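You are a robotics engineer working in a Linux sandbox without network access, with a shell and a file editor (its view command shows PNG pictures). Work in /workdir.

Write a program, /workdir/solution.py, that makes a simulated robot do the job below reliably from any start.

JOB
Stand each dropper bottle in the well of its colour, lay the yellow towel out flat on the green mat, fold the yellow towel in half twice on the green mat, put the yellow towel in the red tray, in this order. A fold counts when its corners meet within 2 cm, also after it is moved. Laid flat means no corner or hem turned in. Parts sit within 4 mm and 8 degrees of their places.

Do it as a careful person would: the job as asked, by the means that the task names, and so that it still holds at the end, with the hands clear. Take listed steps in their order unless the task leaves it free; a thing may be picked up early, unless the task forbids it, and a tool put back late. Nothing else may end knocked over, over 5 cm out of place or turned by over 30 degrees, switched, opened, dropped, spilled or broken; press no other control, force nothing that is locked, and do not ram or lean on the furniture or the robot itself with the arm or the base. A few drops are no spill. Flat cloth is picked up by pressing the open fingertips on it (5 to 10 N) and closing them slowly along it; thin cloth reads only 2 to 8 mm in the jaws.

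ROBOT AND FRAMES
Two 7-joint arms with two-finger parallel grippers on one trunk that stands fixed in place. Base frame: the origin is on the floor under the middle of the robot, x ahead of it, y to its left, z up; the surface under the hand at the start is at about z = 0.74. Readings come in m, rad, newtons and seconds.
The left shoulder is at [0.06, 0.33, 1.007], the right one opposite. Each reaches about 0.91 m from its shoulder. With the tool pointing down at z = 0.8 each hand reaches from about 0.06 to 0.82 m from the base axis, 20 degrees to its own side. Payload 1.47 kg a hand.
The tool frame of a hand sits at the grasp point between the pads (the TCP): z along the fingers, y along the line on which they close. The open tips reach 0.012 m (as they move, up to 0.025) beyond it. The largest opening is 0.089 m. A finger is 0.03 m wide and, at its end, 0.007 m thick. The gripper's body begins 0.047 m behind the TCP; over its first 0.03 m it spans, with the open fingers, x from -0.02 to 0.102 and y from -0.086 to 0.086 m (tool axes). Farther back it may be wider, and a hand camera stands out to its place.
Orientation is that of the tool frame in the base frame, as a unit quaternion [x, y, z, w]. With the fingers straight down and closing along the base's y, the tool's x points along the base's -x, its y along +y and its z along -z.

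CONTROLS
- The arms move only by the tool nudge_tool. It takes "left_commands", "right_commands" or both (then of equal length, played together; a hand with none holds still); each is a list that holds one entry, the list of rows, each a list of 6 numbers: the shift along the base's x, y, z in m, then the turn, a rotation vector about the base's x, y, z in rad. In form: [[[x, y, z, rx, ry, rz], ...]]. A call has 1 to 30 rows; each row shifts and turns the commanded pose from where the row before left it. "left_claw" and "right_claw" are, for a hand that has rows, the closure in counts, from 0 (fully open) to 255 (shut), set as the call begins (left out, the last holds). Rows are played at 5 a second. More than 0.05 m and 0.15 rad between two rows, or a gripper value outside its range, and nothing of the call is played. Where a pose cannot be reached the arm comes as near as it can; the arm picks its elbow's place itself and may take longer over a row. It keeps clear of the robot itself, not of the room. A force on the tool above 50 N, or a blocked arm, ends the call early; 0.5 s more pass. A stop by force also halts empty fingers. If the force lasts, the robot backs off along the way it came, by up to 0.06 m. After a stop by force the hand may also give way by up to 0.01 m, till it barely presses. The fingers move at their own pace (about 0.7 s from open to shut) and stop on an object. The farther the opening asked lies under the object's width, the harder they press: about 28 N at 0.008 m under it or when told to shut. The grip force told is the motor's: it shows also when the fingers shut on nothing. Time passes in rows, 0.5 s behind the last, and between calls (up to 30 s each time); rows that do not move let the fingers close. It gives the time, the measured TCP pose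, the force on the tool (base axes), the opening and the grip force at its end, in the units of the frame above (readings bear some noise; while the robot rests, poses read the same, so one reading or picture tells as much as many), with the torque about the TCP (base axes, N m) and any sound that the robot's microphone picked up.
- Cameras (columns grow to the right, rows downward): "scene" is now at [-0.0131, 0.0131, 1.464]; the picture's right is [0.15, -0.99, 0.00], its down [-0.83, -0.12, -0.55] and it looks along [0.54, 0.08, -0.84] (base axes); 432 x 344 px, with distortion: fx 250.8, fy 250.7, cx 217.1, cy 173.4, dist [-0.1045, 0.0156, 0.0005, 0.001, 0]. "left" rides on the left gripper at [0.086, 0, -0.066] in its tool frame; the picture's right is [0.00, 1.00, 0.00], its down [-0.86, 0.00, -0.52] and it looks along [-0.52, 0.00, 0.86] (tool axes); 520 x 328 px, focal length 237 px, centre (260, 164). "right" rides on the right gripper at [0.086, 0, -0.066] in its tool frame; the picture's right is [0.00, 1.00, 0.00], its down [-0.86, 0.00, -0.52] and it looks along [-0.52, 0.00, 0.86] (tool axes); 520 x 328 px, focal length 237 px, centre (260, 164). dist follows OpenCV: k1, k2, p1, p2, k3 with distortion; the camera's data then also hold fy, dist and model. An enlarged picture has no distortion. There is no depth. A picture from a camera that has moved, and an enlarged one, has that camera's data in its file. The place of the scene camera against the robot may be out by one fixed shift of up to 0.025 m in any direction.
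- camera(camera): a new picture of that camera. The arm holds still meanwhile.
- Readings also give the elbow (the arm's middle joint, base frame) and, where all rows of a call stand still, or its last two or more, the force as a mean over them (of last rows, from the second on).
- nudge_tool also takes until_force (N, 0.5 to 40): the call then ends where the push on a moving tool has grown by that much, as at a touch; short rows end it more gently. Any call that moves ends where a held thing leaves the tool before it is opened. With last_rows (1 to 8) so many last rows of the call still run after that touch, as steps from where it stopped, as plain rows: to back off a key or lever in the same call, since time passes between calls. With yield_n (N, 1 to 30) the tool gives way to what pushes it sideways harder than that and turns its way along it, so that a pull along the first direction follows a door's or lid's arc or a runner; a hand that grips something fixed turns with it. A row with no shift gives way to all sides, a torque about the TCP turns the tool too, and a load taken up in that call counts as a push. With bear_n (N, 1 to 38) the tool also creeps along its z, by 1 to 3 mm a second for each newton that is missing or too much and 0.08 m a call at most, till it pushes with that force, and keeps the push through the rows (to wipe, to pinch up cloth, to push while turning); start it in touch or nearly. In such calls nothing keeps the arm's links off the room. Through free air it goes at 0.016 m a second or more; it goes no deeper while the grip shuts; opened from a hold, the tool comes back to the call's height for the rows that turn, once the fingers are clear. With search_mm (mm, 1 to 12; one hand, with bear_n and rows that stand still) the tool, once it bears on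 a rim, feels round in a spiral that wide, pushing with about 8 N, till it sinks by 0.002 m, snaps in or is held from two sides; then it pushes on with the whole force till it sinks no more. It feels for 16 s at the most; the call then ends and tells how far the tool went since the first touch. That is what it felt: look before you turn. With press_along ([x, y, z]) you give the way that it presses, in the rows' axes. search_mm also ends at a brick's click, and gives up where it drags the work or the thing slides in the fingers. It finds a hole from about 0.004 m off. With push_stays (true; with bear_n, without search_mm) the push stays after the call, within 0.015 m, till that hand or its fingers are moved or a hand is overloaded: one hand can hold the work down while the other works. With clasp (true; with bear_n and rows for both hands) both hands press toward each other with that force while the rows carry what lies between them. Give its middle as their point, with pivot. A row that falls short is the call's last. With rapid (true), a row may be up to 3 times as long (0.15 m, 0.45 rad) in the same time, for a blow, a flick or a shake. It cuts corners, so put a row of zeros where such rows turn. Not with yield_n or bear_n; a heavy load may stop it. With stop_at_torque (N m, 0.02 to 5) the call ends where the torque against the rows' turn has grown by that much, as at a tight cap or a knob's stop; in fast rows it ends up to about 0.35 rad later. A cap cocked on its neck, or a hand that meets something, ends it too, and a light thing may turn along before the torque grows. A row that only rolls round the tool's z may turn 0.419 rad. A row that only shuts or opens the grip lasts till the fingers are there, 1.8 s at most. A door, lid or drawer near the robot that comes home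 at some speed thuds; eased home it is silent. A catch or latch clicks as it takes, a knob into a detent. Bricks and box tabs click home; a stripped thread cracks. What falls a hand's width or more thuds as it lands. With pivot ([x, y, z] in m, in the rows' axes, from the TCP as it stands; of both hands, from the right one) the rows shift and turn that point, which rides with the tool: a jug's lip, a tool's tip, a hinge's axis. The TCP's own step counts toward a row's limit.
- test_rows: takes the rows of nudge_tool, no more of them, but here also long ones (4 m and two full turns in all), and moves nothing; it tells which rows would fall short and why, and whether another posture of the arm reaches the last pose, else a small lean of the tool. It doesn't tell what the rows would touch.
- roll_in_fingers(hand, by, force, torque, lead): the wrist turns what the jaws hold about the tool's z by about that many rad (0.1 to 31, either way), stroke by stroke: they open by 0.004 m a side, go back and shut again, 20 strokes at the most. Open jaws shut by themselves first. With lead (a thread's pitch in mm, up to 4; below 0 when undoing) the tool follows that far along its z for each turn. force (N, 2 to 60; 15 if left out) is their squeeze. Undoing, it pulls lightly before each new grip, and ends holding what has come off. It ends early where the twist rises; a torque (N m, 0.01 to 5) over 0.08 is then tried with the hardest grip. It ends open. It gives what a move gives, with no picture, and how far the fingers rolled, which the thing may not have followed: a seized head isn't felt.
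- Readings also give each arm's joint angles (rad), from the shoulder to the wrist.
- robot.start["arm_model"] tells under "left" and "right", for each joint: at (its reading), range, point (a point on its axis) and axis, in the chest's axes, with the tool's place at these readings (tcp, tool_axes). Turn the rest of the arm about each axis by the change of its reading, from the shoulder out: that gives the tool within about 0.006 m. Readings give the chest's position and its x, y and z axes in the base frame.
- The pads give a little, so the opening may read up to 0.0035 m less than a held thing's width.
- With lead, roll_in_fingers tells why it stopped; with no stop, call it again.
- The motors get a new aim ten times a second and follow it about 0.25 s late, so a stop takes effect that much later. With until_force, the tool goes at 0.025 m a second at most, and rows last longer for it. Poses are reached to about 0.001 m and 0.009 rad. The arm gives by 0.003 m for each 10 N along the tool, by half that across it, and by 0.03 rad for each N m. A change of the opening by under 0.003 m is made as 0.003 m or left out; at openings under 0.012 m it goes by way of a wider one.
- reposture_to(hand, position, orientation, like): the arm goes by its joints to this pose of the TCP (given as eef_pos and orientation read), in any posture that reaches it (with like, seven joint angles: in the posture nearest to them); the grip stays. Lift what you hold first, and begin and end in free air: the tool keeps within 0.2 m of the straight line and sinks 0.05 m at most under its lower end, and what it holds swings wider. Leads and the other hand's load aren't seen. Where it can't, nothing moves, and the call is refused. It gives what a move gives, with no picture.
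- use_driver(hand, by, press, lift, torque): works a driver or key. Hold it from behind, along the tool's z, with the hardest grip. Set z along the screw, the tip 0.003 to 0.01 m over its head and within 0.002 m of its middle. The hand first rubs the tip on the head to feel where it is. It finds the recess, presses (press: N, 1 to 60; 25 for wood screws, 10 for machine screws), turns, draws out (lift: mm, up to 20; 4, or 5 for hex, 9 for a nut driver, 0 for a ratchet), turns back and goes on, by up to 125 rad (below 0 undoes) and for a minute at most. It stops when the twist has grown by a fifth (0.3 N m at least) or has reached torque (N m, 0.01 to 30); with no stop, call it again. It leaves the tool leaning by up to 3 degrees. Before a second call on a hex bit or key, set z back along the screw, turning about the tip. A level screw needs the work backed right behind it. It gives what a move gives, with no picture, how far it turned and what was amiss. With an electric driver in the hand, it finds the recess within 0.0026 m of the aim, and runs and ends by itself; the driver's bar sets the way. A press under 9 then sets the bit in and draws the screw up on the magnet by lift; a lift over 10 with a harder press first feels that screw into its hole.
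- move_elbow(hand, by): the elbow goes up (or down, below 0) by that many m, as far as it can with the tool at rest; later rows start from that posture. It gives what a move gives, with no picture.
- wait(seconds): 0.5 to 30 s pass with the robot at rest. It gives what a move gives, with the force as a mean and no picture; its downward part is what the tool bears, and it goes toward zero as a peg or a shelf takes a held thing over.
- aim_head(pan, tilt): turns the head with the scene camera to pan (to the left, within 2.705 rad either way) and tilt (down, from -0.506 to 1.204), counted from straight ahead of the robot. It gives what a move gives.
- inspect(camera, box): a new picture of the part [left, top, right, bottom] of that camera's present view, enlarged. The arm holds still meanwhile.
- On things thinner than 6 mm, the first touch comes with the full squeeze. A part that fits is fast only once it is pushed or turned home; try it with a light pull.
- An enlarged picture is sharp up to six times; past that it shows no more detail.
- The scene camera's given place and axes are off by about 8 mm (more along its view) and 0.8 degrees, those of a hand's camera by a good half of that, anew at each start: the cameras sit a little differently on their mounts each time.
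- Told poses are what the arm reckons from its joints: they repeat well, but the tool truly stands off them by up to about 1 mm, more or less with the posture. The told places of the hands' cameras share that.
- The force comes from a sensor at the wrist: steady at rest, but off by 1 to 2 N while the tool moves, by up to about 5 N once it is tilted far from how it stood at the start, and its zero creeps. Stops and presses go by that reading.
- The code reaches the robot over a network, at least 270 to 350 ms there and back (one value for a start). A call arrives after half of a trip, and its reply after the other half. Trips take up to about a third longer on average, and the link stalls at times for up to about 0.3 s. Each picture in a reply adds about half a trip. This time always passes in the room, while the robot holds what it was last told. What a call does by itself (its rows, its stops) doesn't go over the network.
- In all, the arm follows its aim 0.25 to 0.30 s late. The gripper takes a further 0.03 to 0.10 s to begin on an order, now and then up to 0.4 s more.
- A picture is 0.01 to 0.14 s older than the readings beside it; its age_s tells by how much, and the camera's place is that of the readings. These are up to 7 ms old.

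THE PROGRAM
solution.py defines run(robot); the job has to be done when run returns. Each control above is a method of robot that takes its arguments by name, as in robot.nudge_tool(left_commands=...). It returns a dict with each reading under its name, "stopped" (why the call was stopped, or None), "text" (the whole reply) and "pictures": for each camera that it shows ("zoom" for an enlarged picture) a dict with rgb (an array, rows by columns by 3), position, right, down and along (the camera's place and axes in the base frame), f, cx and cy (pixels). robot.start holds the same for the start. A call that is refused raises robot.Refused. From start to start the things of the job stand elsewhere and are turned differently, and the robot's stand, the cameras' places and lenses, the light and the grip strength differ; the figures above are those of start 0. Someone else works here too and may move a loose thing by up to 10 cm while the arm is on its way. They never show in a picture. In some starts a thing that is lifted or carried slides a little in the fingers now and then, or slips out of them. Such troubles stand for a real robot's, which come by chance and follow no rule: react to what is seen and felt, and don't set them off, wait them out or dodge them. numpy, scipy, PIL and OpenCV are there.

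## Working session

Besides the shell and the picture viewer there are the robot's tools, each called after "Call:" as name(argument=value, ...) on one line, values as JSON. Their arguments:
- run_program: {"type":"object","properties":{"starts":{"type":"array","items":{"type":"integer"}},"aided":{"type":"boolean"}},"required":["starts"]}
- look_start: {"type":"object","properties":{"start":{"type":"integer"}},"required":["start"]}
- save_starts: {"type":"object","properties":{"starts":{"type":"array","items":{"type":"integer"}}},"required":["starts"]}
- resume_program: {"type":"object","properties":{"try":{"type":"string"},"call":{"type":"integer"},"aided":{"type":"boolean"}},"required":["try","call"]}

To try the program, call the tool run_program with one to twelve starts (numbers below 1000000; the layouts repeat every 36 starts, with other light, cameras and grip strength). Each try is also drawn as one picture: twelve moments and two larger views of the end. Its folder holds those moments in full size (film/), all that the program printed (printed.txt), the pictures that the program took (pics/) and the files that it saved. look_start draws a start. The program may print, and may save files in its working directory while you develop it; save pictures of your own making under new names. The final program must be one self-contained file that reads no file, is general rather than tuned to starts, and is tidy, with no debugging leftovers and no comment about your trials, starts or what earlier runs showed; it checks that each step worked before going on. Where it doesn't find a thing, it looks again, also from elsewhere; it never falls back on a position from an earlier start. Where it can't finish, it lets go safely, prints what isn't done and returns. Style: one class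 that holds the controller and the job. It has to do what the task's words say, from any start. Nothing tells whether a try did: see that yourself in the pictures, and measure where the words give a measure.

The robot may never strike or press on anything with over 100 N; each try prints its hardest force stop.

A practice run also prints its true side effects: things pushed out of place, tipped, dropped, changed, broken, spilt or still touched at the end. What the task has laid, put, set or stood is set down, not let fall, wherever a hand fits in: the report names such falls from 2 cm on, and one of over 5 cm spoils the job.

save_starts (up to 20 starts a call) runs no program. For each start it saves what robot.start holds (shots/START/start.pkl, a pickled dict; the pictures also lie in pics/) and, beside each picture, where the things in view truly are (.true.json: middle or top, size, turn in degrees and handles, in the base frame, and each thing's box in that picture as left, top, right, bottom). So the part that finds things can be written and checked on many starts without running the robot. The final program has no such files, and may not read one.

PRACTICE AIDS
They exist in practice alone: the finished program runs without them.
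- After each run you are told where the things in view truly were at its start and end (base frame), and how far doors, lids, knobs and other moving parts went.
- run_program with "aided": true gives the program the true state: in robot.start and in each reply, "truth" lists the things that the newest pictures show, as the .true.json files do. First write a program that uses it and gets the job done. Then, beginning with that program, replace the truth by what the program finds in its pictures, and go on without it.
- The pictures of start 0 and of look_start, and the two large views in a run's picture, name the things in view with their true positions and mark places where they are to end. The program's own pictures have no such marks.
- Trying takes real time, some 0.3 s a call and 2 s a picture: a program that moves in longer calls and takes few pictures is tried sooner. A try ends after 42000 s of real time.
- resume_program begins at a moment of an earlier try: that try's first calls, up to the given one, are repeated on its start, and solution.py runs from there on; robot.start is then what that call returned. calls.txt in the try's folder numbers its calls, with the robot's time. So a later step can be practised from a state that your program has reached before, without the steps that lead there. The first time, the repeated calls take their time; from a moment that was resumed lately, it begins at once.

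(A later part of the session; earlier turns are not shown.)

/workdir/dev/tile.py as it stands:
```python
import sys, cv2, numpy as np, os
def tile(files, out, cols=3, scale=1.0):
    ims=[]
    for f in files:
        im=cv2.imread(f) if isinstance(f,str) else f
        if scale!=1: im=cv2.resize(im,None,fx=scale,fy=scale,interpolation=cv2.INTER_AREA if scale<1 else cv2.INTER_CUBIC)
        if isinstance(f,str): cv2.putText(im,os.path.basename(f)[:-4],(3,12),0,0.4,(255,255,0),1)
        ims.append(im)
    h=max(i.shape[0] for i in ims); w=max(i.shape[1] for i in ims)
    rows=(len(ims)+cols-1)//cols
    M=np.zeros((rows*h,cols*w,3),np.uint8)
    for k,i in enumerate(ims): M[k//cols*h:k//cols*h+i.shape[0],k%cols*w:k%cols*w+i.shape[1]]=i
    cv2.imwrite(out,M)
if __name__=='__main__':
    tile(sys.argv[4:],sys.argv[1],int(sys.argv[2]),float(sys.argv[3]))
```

```bash
cd /workdir; cat src/towel.py src/fold.py; cat dev/x8.py dev/dbg.py
```

```text
    # ------------------------------------------------------- seeing the towel

    def on_mat(self, points, margin=0.0):
        axes = np.array([self.towards(self.mat_yaw), self.towards(self.mat_yaw + np.pi / 2)])
        return (np.abs((points[..., :2] - self.mat) @ axes.T) < self.mat_size / 2 - margin).all(-1)

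    def cloth_mask(self, picture, points):
        """Which points of a raster show the towel."""
        colours = cv2.GaussianBlur(self.sample(picture, points), (3, 3), 0)
        warmth, redness, yellowness = (self.ratio(colours, *pair) for pair in ((RED, BLUE), (RED, GREEN), (GREEN, BLUE)))
        wood = ~self.on_mat(points, -0.01) & (redness > 0.02) & (redness < 0.2) & (yellowness > 0.05)
        if self.wood is None:
            self.wood = np.percentile(yellowness[wood], 35)
        yellow = (yellowness > self.wood + 0.1) & (np.abs(redness - 0.08) < 0.13)
        yellow |= self.on_mat(points, 0.003) & (warmth > self.wood + 0.05)
        for near, far in self.boxes:
            yellow &= ~((points[..., :2] > near[:2]) & (points[..., :2] < far[:2])).all(-1)
        return self.largest(ndimage.binary_opening(ndimage.binary_closing(yellow, iterations=2), iterations=1))

    def see_towel(self, centre):
        """Looks down on the towel and gives its shape; None if it is not there."""
        self.park('left')
        for _ in range(3):
            if not self.look_at('right', [*centre, self.mat_z], 0.45, (0, 0.3), (0.45, SIGHT, 0.6, 0.8)):
                return None
            picture = self.shoot('right')
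            points = self.grid(centre, [0.3, 0.42], 0.001, self.mat_z + 0.002)
            self.wood = None
            mask = self.cloth_mask(picture, points)
            if mask.sum() < 4000:
                return None
            low, high = points[mask].min(0), points[mask].max(0)
            if self.in_sight(picture, points[mask]).all():
                picture = self.enlarge('right', list(product(*zip(low - 0.015, high + 0.015))))
                mask = self.cloth_mask(picture, points)
                break
            centre = (low + high)[:2] / 2
        return self.shape(mask, points[0, 0, :2], picture)

    def shape(self, mask, origin, picture):
        """Mask, outline (anticlockwise, in steps of 1 mm), area and middle of the cloth."""
        contour = max(cv2.findContours(mask.astype(np.uint8), cv2.RETR_EXTERNAL, cv2.CHAIN_APPROX_NONE)[0], key=len)
        line = ndimage.gaussian_filter1d(contour[:, 0, ::-1].astype(float), 1.5, axis=0, mode='wrap')
        if cv2.contourArea(np.float32(line), True) < 0:
            line = line[::-1]
        run = np.r_[0, np.cumsum(np.linalg.norm(np.diff(line, axis=0), axis=1))]
        line = np.column_stack([np.interp(np.arange(0, run[-1]), run, column) for column in line.T])
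        return dict(mask=mask, origin=origin, outline=origin + line / 1000, area=mask.sum() / 1e6,
                    middle=origin + np.argwhere(mask).mean(0) / 1000, picture=picture)

    @staticmethod
    def covers(towel, places):
        cells = np.moveaxis((places - towel['origin']) * 1000, -1, 0)
        return ndimage.map_coordinates(towel['mask'].astype(np.float32), cells, order=1)

    @staticmethod
    def bulge(line):
        """How far a line strays from its chord."""
        chord = line[-1] - line[0]
        return np.abs((line - line[0]) @ [chord[1], -chord[0]]).max() / (np.linalg.norm(chord) + 1e-9)

    def tips(self, towel):
        """The points of the outline that jut out, each rated for being a true corner."""
        line = towel['outline']

        def angles(span):
            ahead, behind = (np.roll(line, k, 0) - line for k in (-span, span))
            return (self.heading(behind.T) - self.heading(ahead.T)) % (2 * np.pi)

        near, far = angles(8), angles(22)
        blend = near + far
        found = []
        for k in np.flatnonzero((blend == ndimage.minimum_filter1d(blend, 41, mode='wrap')) & (far < 2.5)):
            ahead, behind = (line[(k + sign * np.arange(3, 45)) % len(line)] for sign in (1, -1))
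            crooked = self.bulge(ahead) + self.bulge(behind)
            odd = (max(far[k] - 1.65, (1.5 - far[k]) / 3, 0) / 0.35) ** 2 + (max(near[k] - 1.85, 0) / 0.35) ** 2
            inward = self.heading(self.unit(ahead[22] - line[k]) + self.unit(behind[22] - line[k]))
            found.append(dict(index=k, place=line[k], inward=inward, angle=far[k],
                              rating=1 / (1 + odd + (crooked / 0.008) ** 2)))
        return found

    # ----------------------------------------------------- handling the towel

    def pinch_pose(self, place, yaw, tilt, opening):
        """The tool pose whose finger tips rest on the mat either side of a place."""
        pose = self.frame([*place, self.mat_z], yaw, tilt)
        return self.moved(pose, pose[:3, :3] @ [0.015 * np.sign(tilt), 0, -self.tip_reach(opening)])

    def pinches(self, towel, tip, best_swing):
        """Tool poses that pinch the cloth close to a tip with both fingers on it, and their costs."""
        offsets, pad = np.linspace(-0.02, 0.02, 21), np.linspace(-0.015, 0.015, 11)
        options = []
        for swing in (-1, 0, 1):
            closing = tip['inward'] + swing * min(tip['angle'], 1.7) / 2
            along, across = self.towards(closing), self.towards(closing + np.pi / 2)
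            places = tip['place'] + PINCH_INSET * along + offsets[:, None] * across
            cover = np.min([self.covers(towel, places[:, None] + pad[:, None] * across + side * (PINCH / 2 + 0.004) * along).mean(1)
                            for side in (-1, 1)], 0)
            best = np.argmax(np.minimum(cover, 0.9) - 8 * np.abs(offsets))
            for flip, tilt in product((1, -1), (0, -0.25, 0.25, -0.5, 0.5)):
                options.append((self.pinch_pose(places[best], closing + flip * np.pi / 2, tilt, PINCH),
                                6 * max(0.7 - cover[best], 0) + 1.5 * (swing != best_swing) + 1.5 * abs(tilt)))
        return options

    def load(self, hand, free):
        """The upward force on the finger tips, and how far off their middle it acts along the tool's y."""
        pose, force = self.pose(hand), self.force(hand) - free[hand + '_ft_force']
        torque = np.subtract(self.state[hand + '_ft_torque'], free[hand + '_ft_torque'])
        torque -= np.cross(self.tip_reach(self.width(hand)) * pose[:3, 2], force)
        return force[2], torque @ np.cross(pose[:3, 1], UP) / max(force[2], 1.0)

    def press(self, hands, force):
        """Presses the open finger tips down from just above, rolling the hands till both fingers bear."""
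        free, rolls = self.state, dict.fromkeys(hands, 0.0)
        self.stay(hands, 9, bear_n=force, press_along=[0, 0, -1])
        for _ in range(6):
            rows, ready = {hand: np.zeros((3, 6)) for hand in hands}, True
            for hand in hands:
                load, offset = self.load(hand, free)
                self.watch_load(hand, load, offset)
                if load < 0.6 * force:
                    ready = False
                elif abs(offset) > 0.33 * self.width(hand):
                    grow = 1.6 if rolls[hand] * offset > 0 else 0.5
                    rolls[hand] = np.sign(offset) * min(grow * abs(rolls[hand]) or 0.02, 0.06)
                    rows[hand][0, 3:] = rolls[hand] * np.cross(self.pose(hand)[:3, 1], UP)
                    ready = False
            if ready or not self.play(rows, bear_n=force, press_along=[0, 0, -1]):
                break

    def pinch(self, grips, tries=2):
        """Presses the open finger tips on the cloth and shuts them; True if all hands hold it."""
        for attempt in range(tries):
            opening = PINCH + 0.014 * attempt
            if not self.move({hand: [self.moved(grip, 0.022 * UP)] for hand, grip in grips.items()},
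                             speed=0.15, settle=2, opening=opening):
                return False
            self.press(grips, 10)
            for opening in (opening / 2, 0):
                self.stay(grips, 2, opening=opening, bear_n=10, press_along=[0, 0, -1])
            self.watch_pinch(grips)
            grips = {hand: grip for hand, grip in grips.items() if self.width(hand) < 0.0015}
            if not grips:
                return True
            self.shift(grips, 0.03 * UP)
        return False

    def holds_cloth(self, hands):
        return all(self.width(hand) > 0.0008 for hand in hands)

    def work_finger(self, outs, openings, force):
        """Changes the opening under pressure while the finger away from each hand's out stays put."""
        for opening in openings:
            rows = {}
            for hand, out in outs.items():
                closing = self.unit(self.pose(hand)[:2, 1])
                rows[hand] = [[*(closing * np.sign(closing @ out) * (opening - self.width(hand)) / 2), 0, 0, 0, 0]]
            self.play(rows, opening=opening, bear_n=force, press_along=[0, 0, -1])

    def let_go(self, outs):
        """Sets the pinched cloth down, draws the pinch out flat towards outs and lifts the fingers off."""
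        self.stay(outs, 4, bear_n=4, press_along=[0, 0, -1])
        self.work_finger(outs, (0.016, 0.028, 0.04, PINCH + 0.004), 4)
        self.play({hand: [[*(0.004 * out), 0, 0, 0, 0]] * 3 for hand, out in outs.items()}, bear_n=3, press_along=[0, 0, -1])
        self.leave({hand: [self.moved(self.pose(hand), 0.05 * UP)] for hand in outs})
        self.rise(outs, 0.14)

    def give_up(self, hands):
        """Lowers whatever cloth the hands still hold, lets go of it and clears them away."""
        holding = [hand for hand in hands if 0.0008 < self.width(hand) < 0.02]
        if holding:
            self.move({hand: [self.held_at(hand, self.pose(hand), self.pose(hand)[:2, 3], 0.04)] for hand in holding}, speed=0.15)
        self.stay(hands, 2, opening=PINCH)
        self.leave({hand: [self.moved(self.pose(hand), 0.03 * UP)] for hand in hands})
        self.rise(hands)

    def held_at(self, hand, grip, place, height, turn=0.0):
        """The pose that takes the finger tips of a grip to a place, turned about the upright."""
        pose = self.moved(grip, turn=turn * UP, to=[*place, self.mat_z + height + 0.025])
        for _ in range(2):
            pose = self.in_reach(hand, pose)
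            lowest = 0.025 * pose[:3, 2] - [0, 0, 0.015 * abs(pose[2, 0])]
            pose[:3, 3] = np.array([*place, self.mat_z + height]) - lowest
        return pose

    def trail(self, towel, tip):
        """Lifts the towel by one tip and draws it out across the mat."""
        way, lane = np.array([0, -1.0]), self.mat - [0.03, 0]
        ideal = self.wrapped(self.heading(-way) - tip['inward'])
        paths, costs = [], []
        for (grip, cost), turn in product(self.pinches(towel, tip, 0), (ideal, ideal / 2, 0.0)):
            paths.append([self.moved(grip, 0.09 * UP), grip, self.held_at('right', grip, grip[:2, 3], 0.2),
                          self.held_at('right', grip, lane - 0.13 * way, 0.34, turn / 2),
                          self.held_at('right', grip, lane + 0.06 * way, 0.07, turn),
                          self.held_at('right', grip, lane + 0.13 * way, 0.008, turn)])
            costs.append(cost + 0.5 * abs(turn - ideal))
        plan = self.plan({'right': (paths, costs)})
        if plan is None:
            return False
        path = plan['right']['path']
        if (self.enter(plan, PINCH) and self.pinch({'right': path[1]}) and self.move({'right': path[2:4]}, settle=2)
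                and self.holds_cloth(plan) and self.move({'right': path[4:]})):
            self.let_go({'right': way})
        else:
            self.give_up(plan)
        return True

    def spread_plan(self, towel, pair):
        """Plans to lift two tips (left hand's first), stretch them and lay the towel down."""
        span = pair[0]['place'] - pair[1]['place']
        way = np.sign((towel['middle'] - pair[0]['place']) @ [span[1], -span[0]])
        start = np.clip(0.86 - self.mat[0] if way > 0 else self.mat[0] - 0.28, 0.1, 0.24)
        narrow, wide = np.clip(np.linalg.norm(span) / 2 - 0.015, 0.075, 0.17), TOWEL_SIDE / 2 - 0.013
        choices = {}
        for hand, tip in zip(HANDS, pair):
            side = SIDE[hand]
            turn = self.wrapped(self.heading([way, -side]) - tip['inward'])
            grips, costs = zip(*self.pinches(towel, tip, way * side))
            choices[hand] = ([[self.moved(grip, 0.07 * UP), grip, self.held_at(hand, grip, grip[:2, 3], 0.1)] + [
                self.held_at(hand, grip, self.mat + [along * way, side * aside], height, turn)
                for along, aside, height in ((start - 0.04, narrow, 0.29), (start, wide, 0.28), (start - 0.05, wide, 0.23),
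                                             (0.02, wide, 0.09), (-0.088, wide, 0.022), (-0.078, wide, 0.004))]
                              for grip in grips], costs)
        return self.plan(choices), way

    def spread(self, plan, way):
        """Carries out a spread_plan; gives how far apart the hands got, or None if the cloth got away."""
        paths = {hand: plan[hand]['path'] for hand in HANDS}
        if (self.enter(plan, PINCH) and self.pinch({hand: paths[hand][1] for hand in HANDS})
                and self.move({hand: paths[hand][2:3] for hand in HANDS}, speed=0.15) and self.holds_cloth(HANDS)
                and self.move({hand: paths[hand][3:4] for hand in HANDS}, speed=0.2, settle=2)):
            self.move({hand: [self.moved(self.pose(hand), [0, self.mat[1] + limit - self.pose(hand)[1, 3], 0])]
                       for hand, limit in zip(HANDS, (0.19, -0.21))}, speed=0.025, until_force=3)
            self.watch('taut')
            tips = {hand: (self.pose(hand) @ [0, 0, 0.02, 1])[1] for hand in HANDS}
            apart, wide = tips['left'] - tips['right'] - 0.006, TOWEL_SIDE / 2 - 0.013
            asides = {'left': min(apart / 2, wide + 0.005) - wide}
            asides['right'] = asides['left'] + 2 * wide - apart
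            back = 0.1 * (way < 0 and self.in_tray(paths['right'][-2][:2, 3] + [0, asides['right']], -0.045))
            if self.holds_cloth(HANDS) and self.move(
                    {hand: [self.moved(pose, [-back * (k > 1), asides[hand], 0]) for k, pose in enumerate(paths[hand][4:])]
                     for hand in HANDS}, speed=0.15):
                self.watch('laid')
                self.let_go(dict.fromkeys(HANDS, np.array([-way, 0])))
                return apart
        self.give_up(HANDS)
        return None

    def pairs(self, towel, used):
        """Pairs of tips, the likeliest to be neighbouring corners first; those just used come late."""
        line, rated = towel['outline'], []
        for a, b in combinations(self.tips(towel), 2):
            apart = np.linalg.norm(a['place'] - b['place'])
            arcs = (line[a['index']:b['index'] + 1], np.r_[line[b['index']:], line[:a['index'] + 1]])
            crooked = min(self.bulge(arc) for arc in arcs)
            score = (0.15 + a['rating']) * (0.15 + b['rating']) * (0.5 + 0.5 / (1 + (crooked / 0.03) ** 2))
< truncated lines 258-269 >
...(a, b), (b, a))) if plan]
            if plans:
                plan, way = min(plans, key=lambda entry: sum(option['cost'] for option in entry[0].values()))
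                self.watch_pair(a, b, way)
                if self.spread(plan, way) is None:
                    return used + [np.array([a['place'], b['place']])]
                return [np.array([self.pose(hand)[:2, 3] + [-0.03 * way, 0.013 * SIDE[hand]] for hand in HANDS])]
        for tip in sorted(self.tips(towel), key=lambda tip: -tip['rating']):
            self.watch_pair(tip, tip, 0)
            if self.trail(towel, tip):
                break
        return []

    # --------------------------------------------------------------- the tray

    def find_tray(self):
        """Finds the red tray with the right hand's camera."""
        centres = [] if self.tray is None else [self.tray]
        for centre in centres + list(self.mat + np.array([(0.2, -0.3), (-0.05, -0.4), (0.3, -0.05)])):
            if not self.look_at('right', [*centre, self.table_z], 0.4, (0, -0.4, 0.4), (SIGHT, 0.55, 0.8, 1.0)):
                continue
            picture, points = self.shoot('right'), self.grid(centre, 0.35, 0.002, self.table_z + TRAY_HEIGHT)
            colours = self.sample(picture, points)
            red = (self.ratio(colours, RED, GREEN) > 0.27) & (np.abs(self.ratio(colours, GREEN, BLUE)) < 0.25)
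            red = self.largest(ndimage.binary_opening(red, iterations=1))
            if red.any():
                middle, sides, yaw = self.rectangle(points[red])
                if np.abs(sides - TRAY_SIDE).max() < 0.035:
                    self.tray, self.tray_yaw = middle, yaw
                    return True
        return False

    def in_tray(self, points, margin=0.0):
        axes = np.array([self.towards(self.tray_yaw), self.towards(self.tray_yaw + np.pi / 2)])
        return (np.abs((points[..., :2] - self.tray) @ axes.T) < TRAY_SIDE / 2 - margin).all(-1)

    # ---------------------------------------------------------------- folding

    def corners(self, towel):
        """The four corners of a squarish outline: near left, far left, far right, near right."""
        yaw = self.rectangle(towel['outline'])[2]
        return np.array([towel['outline'][np.argmax(towel['outline'] @ self.towards(yaw + angle))]
                         for angle in np.radians([135, 45, -45, -135])])

    def crease_ends(self, towel, first):
        """Where a line that halves two opposite sides meets the outline."""
        corners = np.roll(self.corners(towel), -first, 0)
        a, b = (corners[0] + corners[1]) / 2, (corners[2] + corners[3]) / 2
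        line = a + np.linspace(-0.2, 1.2, 400)[:, None] * (b - a)
        return line[self.covers(towel, line) > 0.5][[0, -1]]

    def edge_grips(self, end, out, leans):
        """Pinch poses just inside an edge that close along it, leaning outwards, and their costs."""
        return [(self.pinch_pose(end - out * (0.016 - 0.008 * np.sign(lean)), self.heading(flip * out), -flip * lean, CREASE_PINCH),
                 0.5 * rank) for flip, (rank, lean) in product((1, -1), enumerate(leans))]

    def lay_path(self, hand, grip, crease, centre, way, low):
        """Lifts a hand's end of a crease, then draws the hanging halves along way onto centre."""
        held = grip[:2, 3] + 0.025 * grip[:2, 2]
        across = np.array([-way[1], way[0]])
        across *= np.sign(across @ (crease[0] - crease[1]))
        turn = self.wrapped(self.heading(across) - self.heading(crease[0] - crease[1]))
        place = centre + across * ((held - crease.mean(0)) @ self.unit(crease[0] - crease[1]))
        return [self.held_at(hand, grip, held, low + 0.142)] + [
            self.held_at(hand, grip, place + along * way, low + height, turn)
            for along, height in ((-0.2, 0.125), (-0.07, 0.088), (0.025, 0.03), (0.058, 0.0))]

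    def lay_fold(self, plan, way):
        """Runs the lay_paths that end a plan, lets go and strokes the crease over."""
        self.move({hand: plan[hand]['path'][-5:-3] for hand in HANDS}, speed=0.15, settle=2)
        self.watch('up')
        self.move({hand: plan[hand]['path'][-3:] for hand in HANDS}, speed=0.12)
        self.watch('laid')
        self.stay(HANDS, 2, opening=0.03)
        apart = self.unit(self.pose('left')[:3, 3] - self.pose('right')[:3, 3])
        self.leave({hand: [self.moved(self.pose(hand), SIDE[hand] * spread * apart + [*(along * way), height])
                           for along, height, spread in ((0.035, 0.03, 0), (0.04, 0.1, 0.04))]
                    for hand in HANDS})

    def fold_once(self, towel):
        """Lifts the towel by the middles of its side hems and lays it down, the crease towards the robot."""
        way = -self.towards(self.mat_yaw)
        crease = self.crease_ends(towel, 0)
        centre = self.mat + way * np.clip(self.mat[0] - 0.57, -0.08, 0.08)
        choices = {}
        for hand, end in zip(HANDS, crease):
            grips, costs = zip(*self.edge_grips(end, self.unit(end - crease.mean(0)), (0, 0.2, -0.2, 0.35)))
            choices[hand] = ([[self.moved(grip, 0.08 * UP), self.moved(grip, 0.02 * UP),
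                               *self.lay_path(hand, grip, crease, centre, way, 0.008)] for grip in grips], costs)
        plan = self.plan(choices)
        if plan is None:
            return False
        self.pinch(plan)
        self.lay_fold(plan, way)

    def fold_again(self, towel):
        """The right hand raises a ridge from the spine; the left takes both its layers at the open edge."""
        way = self.towards(self.mat_yaw - np.pi / 2)
        crease = self.crease_ends(towel, 1)
        out = self.unit(crease[1] - crease[0])
        draw = np.array([*(0.05 * out), 0.0])
        choices = {}
        for hand, end, leans in zip(HANDS, crease, ((0, 0.15, -0.15), (0.45, 0.55, 0.35, 0.65))):
            grips, costs = zip(*self.edge_grips(end, -SIDE[hand] * out, leans))
            paths = []
            for grip in grips:
                if hand == 'right':
                    path = [self.moved(grip, draw + 0.08 * UP), self.moved(grip, 0.02 * UP), grip,
                            self.moved(grip, 0.025 * UP + draw / 4), *[self.moved(grip, draw + 0.052 * UP)] * 3]
                else:
                    path = [*[self.moved(grip, 0.1 * UP)] * 5, self.moved(grip, draw + 0.1 * UP),
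                            self.moved(grip, draw + 0.033 * UP)]
                paths.append(path + self.lay_path(hand, path[-1], crease + draw[:2], towel['middle'] + 0.07 * way, way, {'left': 0.018, 'right': 0.037}[hand]))
            choices[hand] = (paths, costs)
        plan = self.plan(choices)
        if plan is None or not self.enter(plan, CREASE_PINCH):
            return False
        self.pinch({'right': dict(plan['right'], by_joints=False)})
        self.move({'right': plan['right']['path'][3:5]}, speed=0.08)
        self.stay(['left'], opening=0.07)
        self.move({hand: plan[hand]['path'][5:7] for hand in HANDS}, speed=0.12)
        self.watch('ridge')
        self.stay(['left'], 3, opening=0)
        self.watch('taken')
        self.lay_fold(plan, way)
import os
NAMES='white black brown pink purple blue teal green yellow orange red'.split()
class X(Dbg):
    def tips(s,towel):
        T=Job.tips(s,towel)
        if s.oracle:
            C=np.array(s.T['yellow towel']['own_corners'])[:,:2]
            for t in T: t['rating']=0.7+0.3*t['rating'] if np.linalg.norm(C-t['place'],axis=1).min()<0.014 else 0.1*t['rating']
        return T
    def enlarge(s,hand,points):
        p=Job.enlarge(s,hand,points)
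        if hand=='left': s.keep('zoom',pic=p,stand=s.stand)
        return p
    def tb(s,w): t=s.T[NAMES[w]+' dropper bottle']; return np.array(t['centre']),t['tilt']
    def aim_at_bottle(s,w):
        f=Job.aim_at_bottle(s,w); s.say(f"aim {NAMES[w]} "+('NONE' if f is None else f"err {np.round((f-s.tb(w)[0])[:2]*1000,1)}")+f" coarse {np.round((s.feet[w]-s.tb(w)[0])[:2]*1000,1)} tilt {np.arccos(-s.pose('left')[2,2]):.2f}"); return f
    def aim_at_well(s,w,foot,reach):
        old=s.stand; f=Job.aim_at_well(s,w,foot,reach)
        s.say(f"  well shift {np.round((s.stand-old)[:2]*1000,1)} "+('NONE' if f is None else f"foot-exp {np.round((f-foot)[:2]*1000,1)} foot-true {np.round((f+0.0385*UP-s.tb(w)[0])*1000,1)} tilt {s.tb(w)[1]} w {s.width('left')}")); return f
    def sink(s,d,v):
        z=s.pose('left')[2,3]; r=Job.sink(s,d,v)
        if r: s.say(f"  touch after {(z-s.pose('left')[2,3])*1000:.1f}/{d*1000:.0f} F{s.state['left_ft_force']}")
        return r
    def bottles(s):
        s.stand=np.array([*(s.mat+[0.12,0.275]),s.table_z]); s.stand_yaw=0.
        s.say(f'stand {s.survey_stand()} {s.stand} {s.stand_yaw}')
        s.survey_bottles(list(range(11))); s.say(f'found {len(s.feet)}')
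        s.boxes=[(np.array([s.mat[0]-0.22,s.mat[1]+0.15,0.7]),np.array([s.mat[0]+0.19,s.wall_y,0.8]))]
        for w in range(11):
            for k in range(2):
                if w in s.feet and s.rack_bottle(w): s.say(f'racked {NAMES[w]} {np.round((s.tb(w)[0]-s.seats()[w])*1000,1)} tilt {s.tb(w)[1]}'); break
                s.say(f'FAILED {NAMES[w]} {s.T[NAMES[w]+" dropper bottle"]}',['left']); s.keep('fail',pic=s.shoot('left'))
                if s.holds_bottle(): return
                s.rise(['left']); s.survey_bottles([k for k in range(11) if k not in s.racked])
        s.look_at('left',s.stand+0.06*UP,0.25,(1.0,0.6),(0.7,0.9)); s.keep('end',pic=s.shoot('left'))
    def go(s):
        k=which(s.robot); s.oracle=k in ORACLE
        s.say(f'survey {s.survey()} {s.mat}')
        if k in BOTTLES: return s.bottles()
        s.boxes=[(np.array([s.mat[0]-0.22,s.mat[1]+0.2,0.7]),np.array([s.mat[0]+0.19,s.wall_y,0.83]))]
        s.park('left'); s.say(f"tray {s.find_tray()} {s.tray} {s.tray_yaw} {s.T['red tray'].get('top')} {s.T['red tray']['yaw']}")
        c=s.mat+[-0.08,-0.27]; used=[]
        for i in range(7):
            t=s.see_towel(c)
            if t is None: break
            s.shift(['right'],[0,-0.13,0]); s.keep('stereo',pic=s.enlarge('right',[[*t['outline'].min(0)-0.01,s.mat_z],[*t['outline'].max(0)+0.01,s.mat_z],[t['outline'][:,0].min(),t['outline'][:,1].max(),s.mat_z],[t['outline'][:,0].max(),t['outline'][:,1].min(),s.mat_z]]))
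            if i==6 or s.T['yellow towel']['lies_open']>=0.985 or time.time()-s.t0>2700: break
            s.park('right'); used=s.open_out(t,used); c=s.mat-[0.02,0.03]
ORACLE=(2,4,7,10,12); BOTTLES=(5,8,18,23)
import time, pickle, traceback
def which(robot): return min(STARTS,key=lambda k:np.abs(np.array(STARTS[k])-robot.start['left_eef_pos'][:2]).sum())
class Dbg(Job):
    def __init__(s, robot):
        s.T={}; s.n=0; s.t0=time.time(); s.npic=0
        for k,v in MODEL.items(): robot.start.setdefault(k,v)
        s.note(robot.start)
        Job.__init__(s,robot)
    def note(s,o):
        for t in o.get('truth',[]) or []: s.T.setdefault(t['name'],{}).update(t)
    def log(s,m):
        with open('log.txt','a') as f: f.write(str(m)+'\n')
    def call(s,control,**kw):
        s.n+=1
        try: o=Job.call(s,control,**kw)
        except s.robot.Refused as e: s.log(f'   ({s.n} {control}) REFUSED {str(e)[:200]}'); raise
        s.note(o)
        extra=[l[:130] for l in o['text'].split('\n') if not l.startswith(('time:','left_','right_','chest','head pan','left joints','right joints','taken','hardest press','stops so far')) and 'as much as was asked' not in l]
        if extra and control!='inspect': s.log(f"   ({s.n} {control}) "+' / '.join(extra))
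        return o
    def say(s,msg,hands=()):
        out=f"[{s.n} t={s.state['time']:.0f} r={time.time()-s.t0:.0f}] {msg}"
        for k in hands: out+=f" | {k[0]} {s.state[k+'_eef_pos']} F{s.state[k+'_ft_force']} w{s.state[k+'_width']}"
        s.log(out)
    def truth(s):
        t=s.T.get('yellow towel')
        if t: s.log(f"    towel {t['own_corners']} open {t['lies_open']} top {t['top_z']} "+str({k:v for k,v in t.items() if k not in ('name','centre','own_corners','lies_open','top_z','corners','box')} or ''))
        return t and np.array(t['own_corners'])
    def keep(s,name,**data):
        s.npic+=1
        for k,v in data.items():
            if isinstance(v,dict) and 'tones' in v: data[k]={a:b for a,b in v.items() if a!='tones'}
            if isinstance(v,dict) and 'picture' in v: data[k]=dict(v,picture={a:b for a,b in v['picture'].items() if a!='tones'})
        pickle.dump(dict(data,truth={k:dict(v) for k,v in s.T.items()},mount=s.mount,mat=s.mat,n=s.n,state={k:v for k,v in s.state.items() if k not in ('pictures','truth')}),open(f'd{s.npic:03d}_{name}.pkl','wb'))
    def plan(s,choices):
        t=time.process_time(); p=Job.plan(s,choices)
        if p is None: s.log(f'   plan FAILED {[(h,len(c[0])) for h,c in choices.items()]} best '+str({h:[round(float(o["cost"]),1) for o in s.rate(h,*choices[h])[:2]] for h in choices}))
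        elif max(o['cost'] for o in p.values())>3 or time.process_time()-t>4: s.log('   plan '+str({h:(int(o['index']),round(float(o['cost']),2),bool(o['by_joints'])) for h,o in p.items()})+f' cpu {time.process_time()-t:.1f}')
        return p
    def fake_survey(s):
        m=np.array(s.T['green mat']['top']); s.mat=m[:2]; s.wall_y=m[1]+0.475
        s.boxes=[(np.array([m[0]+0.05,m[1]+0.19,0.7]),np.array([m[0]+0.19,m[1]+0.36,0.85])),(np.array([m[0]-0.22,m[1]+0.19,0.7]),np.array([m[0]+0.19,m[1]+0.45,0.82]))]
def run(robot):
    b=X(robot)
    try: b.go()
    except Exception: b.log(traceback.format_exc()); print(traceback.format_exc()[-600:])
def _watch(s,name):
    s.say(name+''.join(f" | {k[0]} {np.round(s.state[k+'_eef_pos'],3).tolist()} F{s.state[k+'_ft_force']} w{s.state[k+'_width']}" for k in HANDS))
Dbg.watch=_watch
def _see(s,c):
    t=Job.see_towel(s,c); s.say('seen '+(f"area {t['area']:.4f}" if t else 'NONE')); s.truth()
    if t: s.keep('towel',towel=t,geo=(s.mat,s.mat_size,s.mat_yaw,s.mat_z,s.wall_y))
    return t
Dbg.see_towel=_see
Dbg.loads=''
def _wl(s,hand,load,off): s.loads+=f' {hand[0]}{load:.0f}/{off*1000:.0f}'
Dbg.watch_load=_wl
def _wp(s,grips): s.say('pinch'+s.loads+' => '+str({h[0]:s.width(h) for h in grips})); s.loads=''
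Dbg.watch_pinch=_wp
def _wpair(s,a,b,way):
    C=np.array(s.T['yellow towel']['own_corners'])[:,:2] if 'yellow towel' in s.T else np.zeros((4,2)); nm=lambda t:('abcd'[np.linalg.norm(C-t['place'],axis=1).argmin()],round(1000*float(np.linalg.norm(C-t['place'],axis=1).min())))
    s.say(f"pair {nm(a)} {nm(b)} apart {np.linalg.norm(a['place']-b['place']):.3f} way {way}"); s.keep('marks',marks=[a['place'],b['place']])
Dbg.watch_pair=_wpair
def _adopt(s,geo,mount):
    s.mat,s.mat_size,s.mat_yaw,s.mat_z,s.wall_y=[np.array(g) if isinstance(g,list) else g for g in geo]; s.mount={h:np.array(m) for h,m in mount.items()}; m=s.mat; s.table_z=s.mat_z-0.002
    s.boxes=[(np.array([m[0]-0.22,m[1]+0.185,0.7]),np.array([m[0]+0.19,m[1]+0.45,0.83]))]
Dbg.adopt=_adopt
```

```bash
cd /workdir; sed -n 255,272p src/towel.py; cat dev/tv.py dev/off.py; for k in 4 2; do echo "== $k"; cut -c1-260 runs/026_start$k/log.txt; done
```

```text
            arcs = (line[a['index']:b['index'] + 1], np.r_[line[b['index']:], line[:a['index'] + 1]])
            crooked = min(self.bulge(arc) for arc in arcs)
            score = (0.15 + a['rating']) * (0.15 + b['rating']) * (0.5 + 0.5 / (1 + (crooked / 0.03) ** 2))
            score *= np.interp(apart, [0.07, 0.09, 0.27, 0.31, 0.33], [0, 0.5, 1, 1, 0.25])
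            for places in used:
                if all(np.linalg.norm(places - tip['place'], axis=1).min() < 0.05 for tip in (a, b)):
                    score *= 0.25
            if score > 0:
                rated.append((score, a, b))
        return sorted(rated, key=lambda entry: -entry[0])

    def open_out(self, towel, used):
        """One go at opening the towel out; gives the places of the tips that it has been held by."""
        for _, a, b in self.pairs(towel, used)[:4]:
            plans = [(plan, way) for plan, way in (self.spread_plan(towel, pair) for pair in ((a, b), (b, a))) if plan]
            if plans:
                plan, way = min(plans, key=lambda entry: sum(option['cost'] for option in entry[0].values()))
                self.watch_pair(a, b, way)
"towel views of runs: python3 tv.py run k k k"
from off import *
def views(run):
    D=load(run); out=[]; j=job(int(run.split('start')[1])%36)
    for i,d in enumerate(D):
        if 'towel' not in d: continue
        j.mat,j.mat_size,j.mat_yaw,j.mat_z,j.wall_y=d['geo']; j.mount=d['mount']; t=d['towel']; T=d['truth'].get('yellow towel',{})
        marks=D[i+1].get('marks',[]) if i+1<len(D) else []
        c=j.mat if np.abs(t['middle']-j.mat).max()<0.08 else t['middle']
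        out.append(draw(j,t,T.get('own_corners'),c,0.21,marks,f"{run[4:]} #{len(out)} n{d['n']} {T.get('lies_open')} A{t['area']:.3f}"))
    return out
if __name__=='__main__':
    R=[views(f'{sys.argv[1]}_start{k}') for k in sys.argv[2:]]; n=max(map(len,R))
    if len(R)==1: show(R[0],min(n,4),0.9)
    else: show([im for r in R for im in r+[r[0]*0]*(n-len(r))],n,min(1,1800/420/n))
"offline helpers"
import sys,pickle,types,numpy as np,cv2,glob,json,os
sys.path.insert(0,'/workdir/dev')
from tile import tile
def module():
    parts=[p for p in ('head','core','vision','survey','bottles','towel','fold','tail') if os.path.exists(f'/workdir/src/{p}.py')]
    m=types.ModuleType('sol'); exec(compile(''.join(open(f'/workdir/src/{p}.py').read() for p in parts),'sol','exec'),m.__dict__); return m
M=module()
def job(k=3):
    r=types.SimpleNamespace(start=pickle.load(open(f'/workdir/shots/{k}/start.pkl','rb')),Refused=Exception)
    r.camera=lambda camera: dict(r.start)
    return M.Job(r)
def things(k):
    T={}
    for cam in ('scene','left','right'):
        for t in json.load(open(f'/workdir/shots/{k}/pics/000_{cam}.true.json'))['things']: T.setdefault(t['name'],{}).update(t)
    return T
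def load(run,pat='*'):
    D=[pickle.load(open(f,'rb'))|{'file':f} for f in sorted(glob.glob(f'/workdir/runs/{run}/d*_{pat}.pkl'))]
    for d in D:
        for v in d.values():
            if isinstance(v,dict) and 'rgb' in v: v['tones']=M.Job.tones(v['rgb'])
    return D
def bgr(p): return np.ascontiguousarray(p['rgb'][...,::-1])
def show(ims,cols=3,scale=1.0): tile(ims,'/workdir/dev/v.png',cols,scale)
def draw(j,t,corners=None,c=None,half=0.22,marks=(),text=''):
    c=j.mat if c is None else c
    pts=j.grid(c,half,0.001,j.mat_z+0.002); im=np.nan_to_num(j.sample(t['picture'],pts))[::-1,::-1,::-1].astype(np.uint8).copy(); n=im.shape[0]
    P=lambda p: (int(round(n-1-(p[1]-pts[0,0,1])*1000)),int(round(n-1-(p[0]-pts[0,0,0])*1000)))
    for p in t['outline'][::6]: cv2.circle(im,P(p),0,(255,0,255),-1)
    for x in j.tips(t):
        cv2.line(im,P(x['place']-0.004*j.towards(x['inward'])),P(x['place']-0.012*j.towards(x['inward'])),(255,255,255),1); cv2.putText(im,'%d'%min(9,x['rating']*10),P(x['place']-0.022*j.towards(x['inward'])+[-.004,.004]),0,0.4,(255,255,255),1)
    for i,p in enumerate(corners if corners is not None else []): cv2.circle(im,P(p),3,(0,0,255),1); cv2.putText(im,'abcd'[i],P(np.array(p[:2])+[0,-.005]),0,0.4,(0,0,255),1)
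    for p in marks: cv2.circle(im,P(p),9,(255,128,0),1)
    cv2.putText(im,text,(3,14),0,0.45,(255,255,255),1)
    return im
== 4
[26 t=52 r=150] survey True [0.66039358 0.12471296]
[30 t=61 r=172] tray True [ 0.84114258 -0.20957962] 0.24135549853310165 [0.841, -0.21, 0.744] -76.0
[33 t=65 r=183] seen area 0.0182
    towel [[0.481, -0.218, 0.741], [0.548, -0.2, 0.741], [0.58, -0.161, 0.785], [0.488, -0.13, 0.77]] open 0.21 top 0.788 
   plan FAILED [('left', 30), ('right', 30)] best {'left': [0.8, 0.9], 'right': [0.1, 0.3]}
   plan FAILED [('left', 30), ('right', 30)] best {'left': [0.1, 0.3], 'right': [0.1, 0.2]}
   plan FAILED [('left', 30), ('right', 30)] best {'left': [0.9, 1.1], 'right': [0.1, 0.2]}
[36 t=70 r=208] pair ('a', 5) ('c', 72) apart 0.143 way 1.0
   (39 reposture_to) REFUSED it found no way there; nothing moved
[47 t=103 r=453] pinch l8/-29 r11/11 l9/-25 r11/9 l9/-23 r9/10 l10/3 r11/8 => {'l': 0.0073, 'r': 0.0067}
[50 t=112 r=594] taut | l [0.805, 0.23, 1.054] F[-0.8, -2.1, 0.0] w0.0035 | r [0.804, 0.002, 1.051] F[0.4, 1.9, 0.3] w0.0035
[51 t=116 r=661] laid | l [0.584, 0.229, 0.774] F[0.0, -0.2, 5.9] w0.0035 | r [0.582, 0.01, 0.778] F[-1.2, 1.7, 4.8] w0.0041
[65 t=137 r=782] seen area 0.0244
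    towel [[0.548, 0.257, 0.744], [0.661, 0.193, 0.743], [0.55, 0.057, 0.796], [0.603, 0.124, 0.743]] open 0.28 top 0.796 
   plan FAILED [('left', 30), ('right', 30)] best {'left': [0.7, 0.8], 'right': [2.2, 2.4]}
   plan FAILED [('left', 30), ('right', 30)] best {'left': [1.1, 1.4], 'right': [0.9, 1.0]}
   plan FAILED [('left', 30), ('right', 30)] best {'left': [0.7, 0.8], 'right': [1.7, 1.9]}
[68 t=142 r=800] pair ('c', 75) ('b', 1) apart 0.179 way -1.0
[76 t=168 r=931] pinch l10/28 r10/33 l10/7 r10/36 l8/8 r9/-3 => {'l': 0.0032, 'r': 0.0084}
[79 t=174 r=1025] taut | l [0.461, 0.206, 1.056] F[-0.9, -2.1, 0.1] w0.0027 | r [0.461, 0.038, 1.06] F[-0.3, 2.3, 0.0] w0.0065
[80 t=179 r=1096] laid | l [0.738, 0.203, 0.772] F[0.1, -2.0, 2.9] w0.0027 | r [0.737, 0.038, 0.777] F[1.1, 1.3, 3.7] w0.0051
   (86 nudge_tool) right hand out of reach, approached as far as the arm can: row 1 (row 1: the arm is stretched; short by 0.002 m and 0.0 rad)
[93 t=199 r=1219] seen area 0.0294
    towel [[0.657, 0.177, 0.743], [0.762, 0.218, 0.743], [0.733, 0.067, 0.76], [0.593, 0.104, 0.745]] open 0.33 top 0.795 
   plan FAILED [('left', 30), ('right', 30)] best {'left': [0.3, 0.4], 'right': []}
[96 t=204 r=1233] pair ('b', 2) ('d', 2) apart 0.203 way 1.0
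[103 t=226 r=1339] pinch l9/3 r10/1 => {'l': 0.0032, 'r': 0.0027}
[106 t=236 r=1482] taut | l [0.805, 0.279, 1.053] F[-1.0, -2.2, -0.4] w0.0032 | r [0.806, -0.051, 1.052] F[0.5, 2.1, 0.3] w0.0027
[107 t=241 r=1575] laid | l [0.583, 0.261, 0.775] F[-1.3, -2.9, 2.3] w0.0032 | r [0.582, -0.057, 0.776] F[-0.7, 1.5, 1.6] w0.0027
[120 t=260 r=1737] seen area 0.0384
    towel [[0.704, 0.116, 0.745], [0.511, 0.253, 0.743], [0.699, 0.137, 0.745], [0.516, -0.077, 0.741]] open 0.44 top 0.769 
   plan FAILED [('left', 30), ('right', 30)] best {'left': [1.7, 1.8], 'right': [0.9, 1.0]}
[123 t=266 r=1752] pair ('d', 3) ('a', 0) apart 0.266 way -1.0
[129 t=285 r=1887] pinch l10/12 r10/-5 => {'l': 0.0084, 'r': 0.0081}
[132 t=292 r=1958] taut | l [0.462, 0.234, 1.057] F[-1.0, -6.0, 0.0] w0.0035 | r [0.454, 0.015, 1.058] F[0.8, 5.5, 0.0] w0.0041
[133 t=297 r=2025] laid | l [0.742, 0.234, 0.776] F[0.1, -2.9, 5.9] w0.0035 | r [0.734, 0.015, 0.777] F[0.8, 2.2, 3.8] w0.0041
[146 t=318 r=2162] seen area 0.0335
    towel [[0.765, 0.224, 0.743], [0.583, 0.221, 0.748], [0.783, 0.238, 0.751], [0.783, -0.017, 0.743]] open 0.39 top 0.774 
   plan FAILED [('left', 30), ('right', 30)] best {'left': [3.6, 3.8], 'right': []}
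[149 t=324 r=2174] pair ('d', 1) ('c', 7) apart 0.257 way -1.0
[157 t=346 r=2338] pinch l10/17 r8/-19 l10/16 r10/1 => {'l': 0.0035, 'r': 0.0059}
   (160 nudge_tool) stopped in row 3 (left hand): the held thing left the tool; the commanded pose is now the measured one
[160 t=352 r=2416] taut | l [0.461, 0.25, 1.056] F[-0.5, -0.4, 0.0] w0.0 | r [0.453, -0.012, 1.062] F[0.2, -0.6, 0.3] w0.0024
[167 t=364 r=2475] seen NONE
    towel [[0.473, -0.128, 0.031], [0.543, -0.008, 0.022], [0.332, -0.056, 0.004], [0.309, -0.02, 0.011]] open 0.3 top 0.053 
== 2
[27 t=52 r=151] survey True [0.60960187 0.0241699 ]
[31 t=61 r=175] tray True [ 0.79703302 -0.31648953] 0.37724905224025207 [0.797, -0.317, 0.744] -68.0
[34 t=64 r=187] seen area 0.0193
    towel [[0.422, -0.332, 0.741], [0.493, -0.307, 0.741], [0.529, -0.272, 0.786], [0.415, -0.262, 0.77]] open 0.22 top 0.787 
   plan FAILED [('left', 30), ('right', 30)] best {'left': [2.0, 2.4], 'right': [0.2, 0.3]}
[37 t=69 r=200] pair ('a', 3) ('c', 75) apart 0.152 way 1.0
[47 t=91 r=385] pinch l8/-33 r10/-4 l9/-27 r10/-5 l9/4 r10/-5 => {'l': 0.0065, 'r': 0.004}
[50 t=99 r=533] taut | l [0.797, 0.119, 1.058] F[0.1, -2.3, -0.8] w0.005 | r [0.798, -0.076, 1.058] F[0.0, 2.6, 0.9] w0.0036
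[51 t=104 r=611] laid | l [0.532, 0.113, 0.777] F[-0.8, -2.9, 5.0] w0.005 | r [0.531, -0.073, 0.777] F[-1.0, 2.2, 6.1] w0.0036
[64 t=123 r=750] seen area 0.0231
    towel [[0.492, 0.138, 0.743], [0.61, 0.093, 0.743], [0.507, -0.025, 0.781], [0.504, 0.122, 0.76]] open 0.27 top 0.788 
   plan FAILED [('left', 30), ('right', 30)] best {'left': [0.7, 0.8], 'right': [0.1, 0.2]}
[67 t=128 r=768] pair ('b', 2) ('a', 17) apart 0.141 way -1.0
[74 t=151 r=889] pinch l8/19 r11/20 l10/-0 r10/1 => {'l': 0.0061, 'r': 0.0025}
[77 t=160 r=987] taut | l [0.414, 0.132, 1.06] F[0.0, -2.4, 0.1] w0.0032 | r [0.412, -0.098, 1.061] F[-0.1, 2.6, 0.1] w0.0025
[78 t=164 r=1036] laid | l [0.691, 0.132, 0.778] F[0.6, 0.3, 6.7] w0.0032 | r [0.689, -0.093, 0.777] F[0.4, 1.4, 3.3] w0.0025
[91 t=184 r=1151] seen area 0.0384
    towel [[0.734, 0.121, 0.746], [0.73, -0.095, 0.743], [0.518, 0.014, 0.745], [0.724, 0.141, 0.77]] open 0.44 top 0.801 
   plan FAILED [('left', 30), ('right', 30)] best {'left': [0.9, 0.9], 'right': [0.1, 0.2]}
[94 t=189 r=1165] pair ('c', 1) ('b', 1) apart 0.236 way 1.0
[101 t=211 r=1264] pinch l10/6 r10/10 => {'l': 0.0115, 'r': 0.0101}
[104 t=219 r=1346] taut | l [0.796, 0.147, 1.056] F[-0.1, -0.2, 0.0] w0.0112 | r [0.796, -0.103, 1.057] F[-0.1, -0.5, 0.4] w0.0032
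[105 t=223 r=1388] laid | l [0.532, 0.142, 0.772] F[-0.1, 0.2, 0.0] w0.0112 | r [0.533, -0.093, 0.774] F[-0.8, 0.3, 3.9] w0.0032
[118 t=242 r=1519] seen area 0.0751
    towel [[0.741, -0.148, 0.743], [0.504, -0.096, 0.743], [0.466, 0.15, 0.745], [0.761, 0.147, 0.745]] open 0.86 top 0.782 
   plan FAILED [('left', 30), ('right', 30)] best {'left': [103.7, 204.2], 'right': [1484.6, 1660.9]}
[121 t=248 r=1539] pair ('a', 2) ('d', 1) apart 0.294 way -1.0
[128 t=269 r=1735] pinch l10/14 r10/14 => {'l': 0.0047, 'r': 0.0036}
[131 t=276 r=1791] taut | l [0.41, 0.161, 1.057] F[0.1, -1.8, 0.3] w0.0025 | r [0.409, -0.115, 1.058] F[-0.3, 1.3, 0.2] w0.0029
[132 t=280 r=1851] laid | l [0.687, 0.159, 0.772] F[0.3, -0.5, 0.6] w0.0025 | r [0.688, -0.111, 0.771] F[-0.4, 0.0, 0.7] w0.0029
[148 t=303 r=1973] seen area 0.0866
    towel [[0.748, -0.122, 0.743], [0.467, -0.096, 0.761], [0.472, 0.192, 0.748], [0.768, 0.167, 0.746]] open 0.98 top 0.761 
   plan FAILED [('left', 30), ('right', 30)] best {'left': [0.3, 0.5], 'right': []}
[151 t=308 r=1986] pair ('d', 1) ('c', 2) apart 0.297 way 1.0
[158 t=328 r=2105] pinch l9/-38 r10/6 l9/-13 r9/6 => {'l': 0.0025, 'r': 0.0025}
[161 t=336 r=2179] taut | l [0.795, 0.162, 1.054] F[0.1, -2.4, 0.1] w0.0025 | r [0.799, -0.132, 1.058] F[-0.1, 1.9, 0.3] w0.0025
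[162 t=340 r=2221] laid | l [0.532, 0.158, 0.775] F[0.3, -0.8, 0.9] w0.0025 | r [0.531, -0.127, 0.776] F[-0.5, 0.5, 1.5] w0.0025
[177 t=363 r=2348] seen area 0.0823
    towel [[0.75, 0.165, 0.743], [0.753, -0.123, 0.759], [0.464, -0.136, 0.745], [0.457, 0.139, 0.743]] open 0.93 top 0.761 
[180 t=368 r=2363] pair ('c', 1) ('b', 7) apart 0.294 way 1.0
[188 t=393 r=2513] pinch l8/-25 r11/-14 l9/1 r10/-14 => {'l': 0.0058, 'r': 0.004}
[191 t=401 r=2588] taut | l [0.793, 0.141, 1.055] F[0.2, -3.4, 0.2] w0.0032 | r [0.793, -0.096, 1.064] F[-0.3, 3.4, 0.3] w0.0025
[192 t=405 r=2638] laid | l [0.532, 0.139, 0.771] F[0.1, -3.3, 0.6] w0.0032 | r [0.532, -0.09, 0.772] F[-0.8, 3.0, 0.9] w0.0025
[208 t=426 r=2750] seen area 0.0773
    towel [[0.79, -0.099, 0.743], [0.509, -0.1, 0.753], [0.48, 0.155, 0.744], [0.748, 0.193, 0.743]] open 0.87 top 0.762 
```

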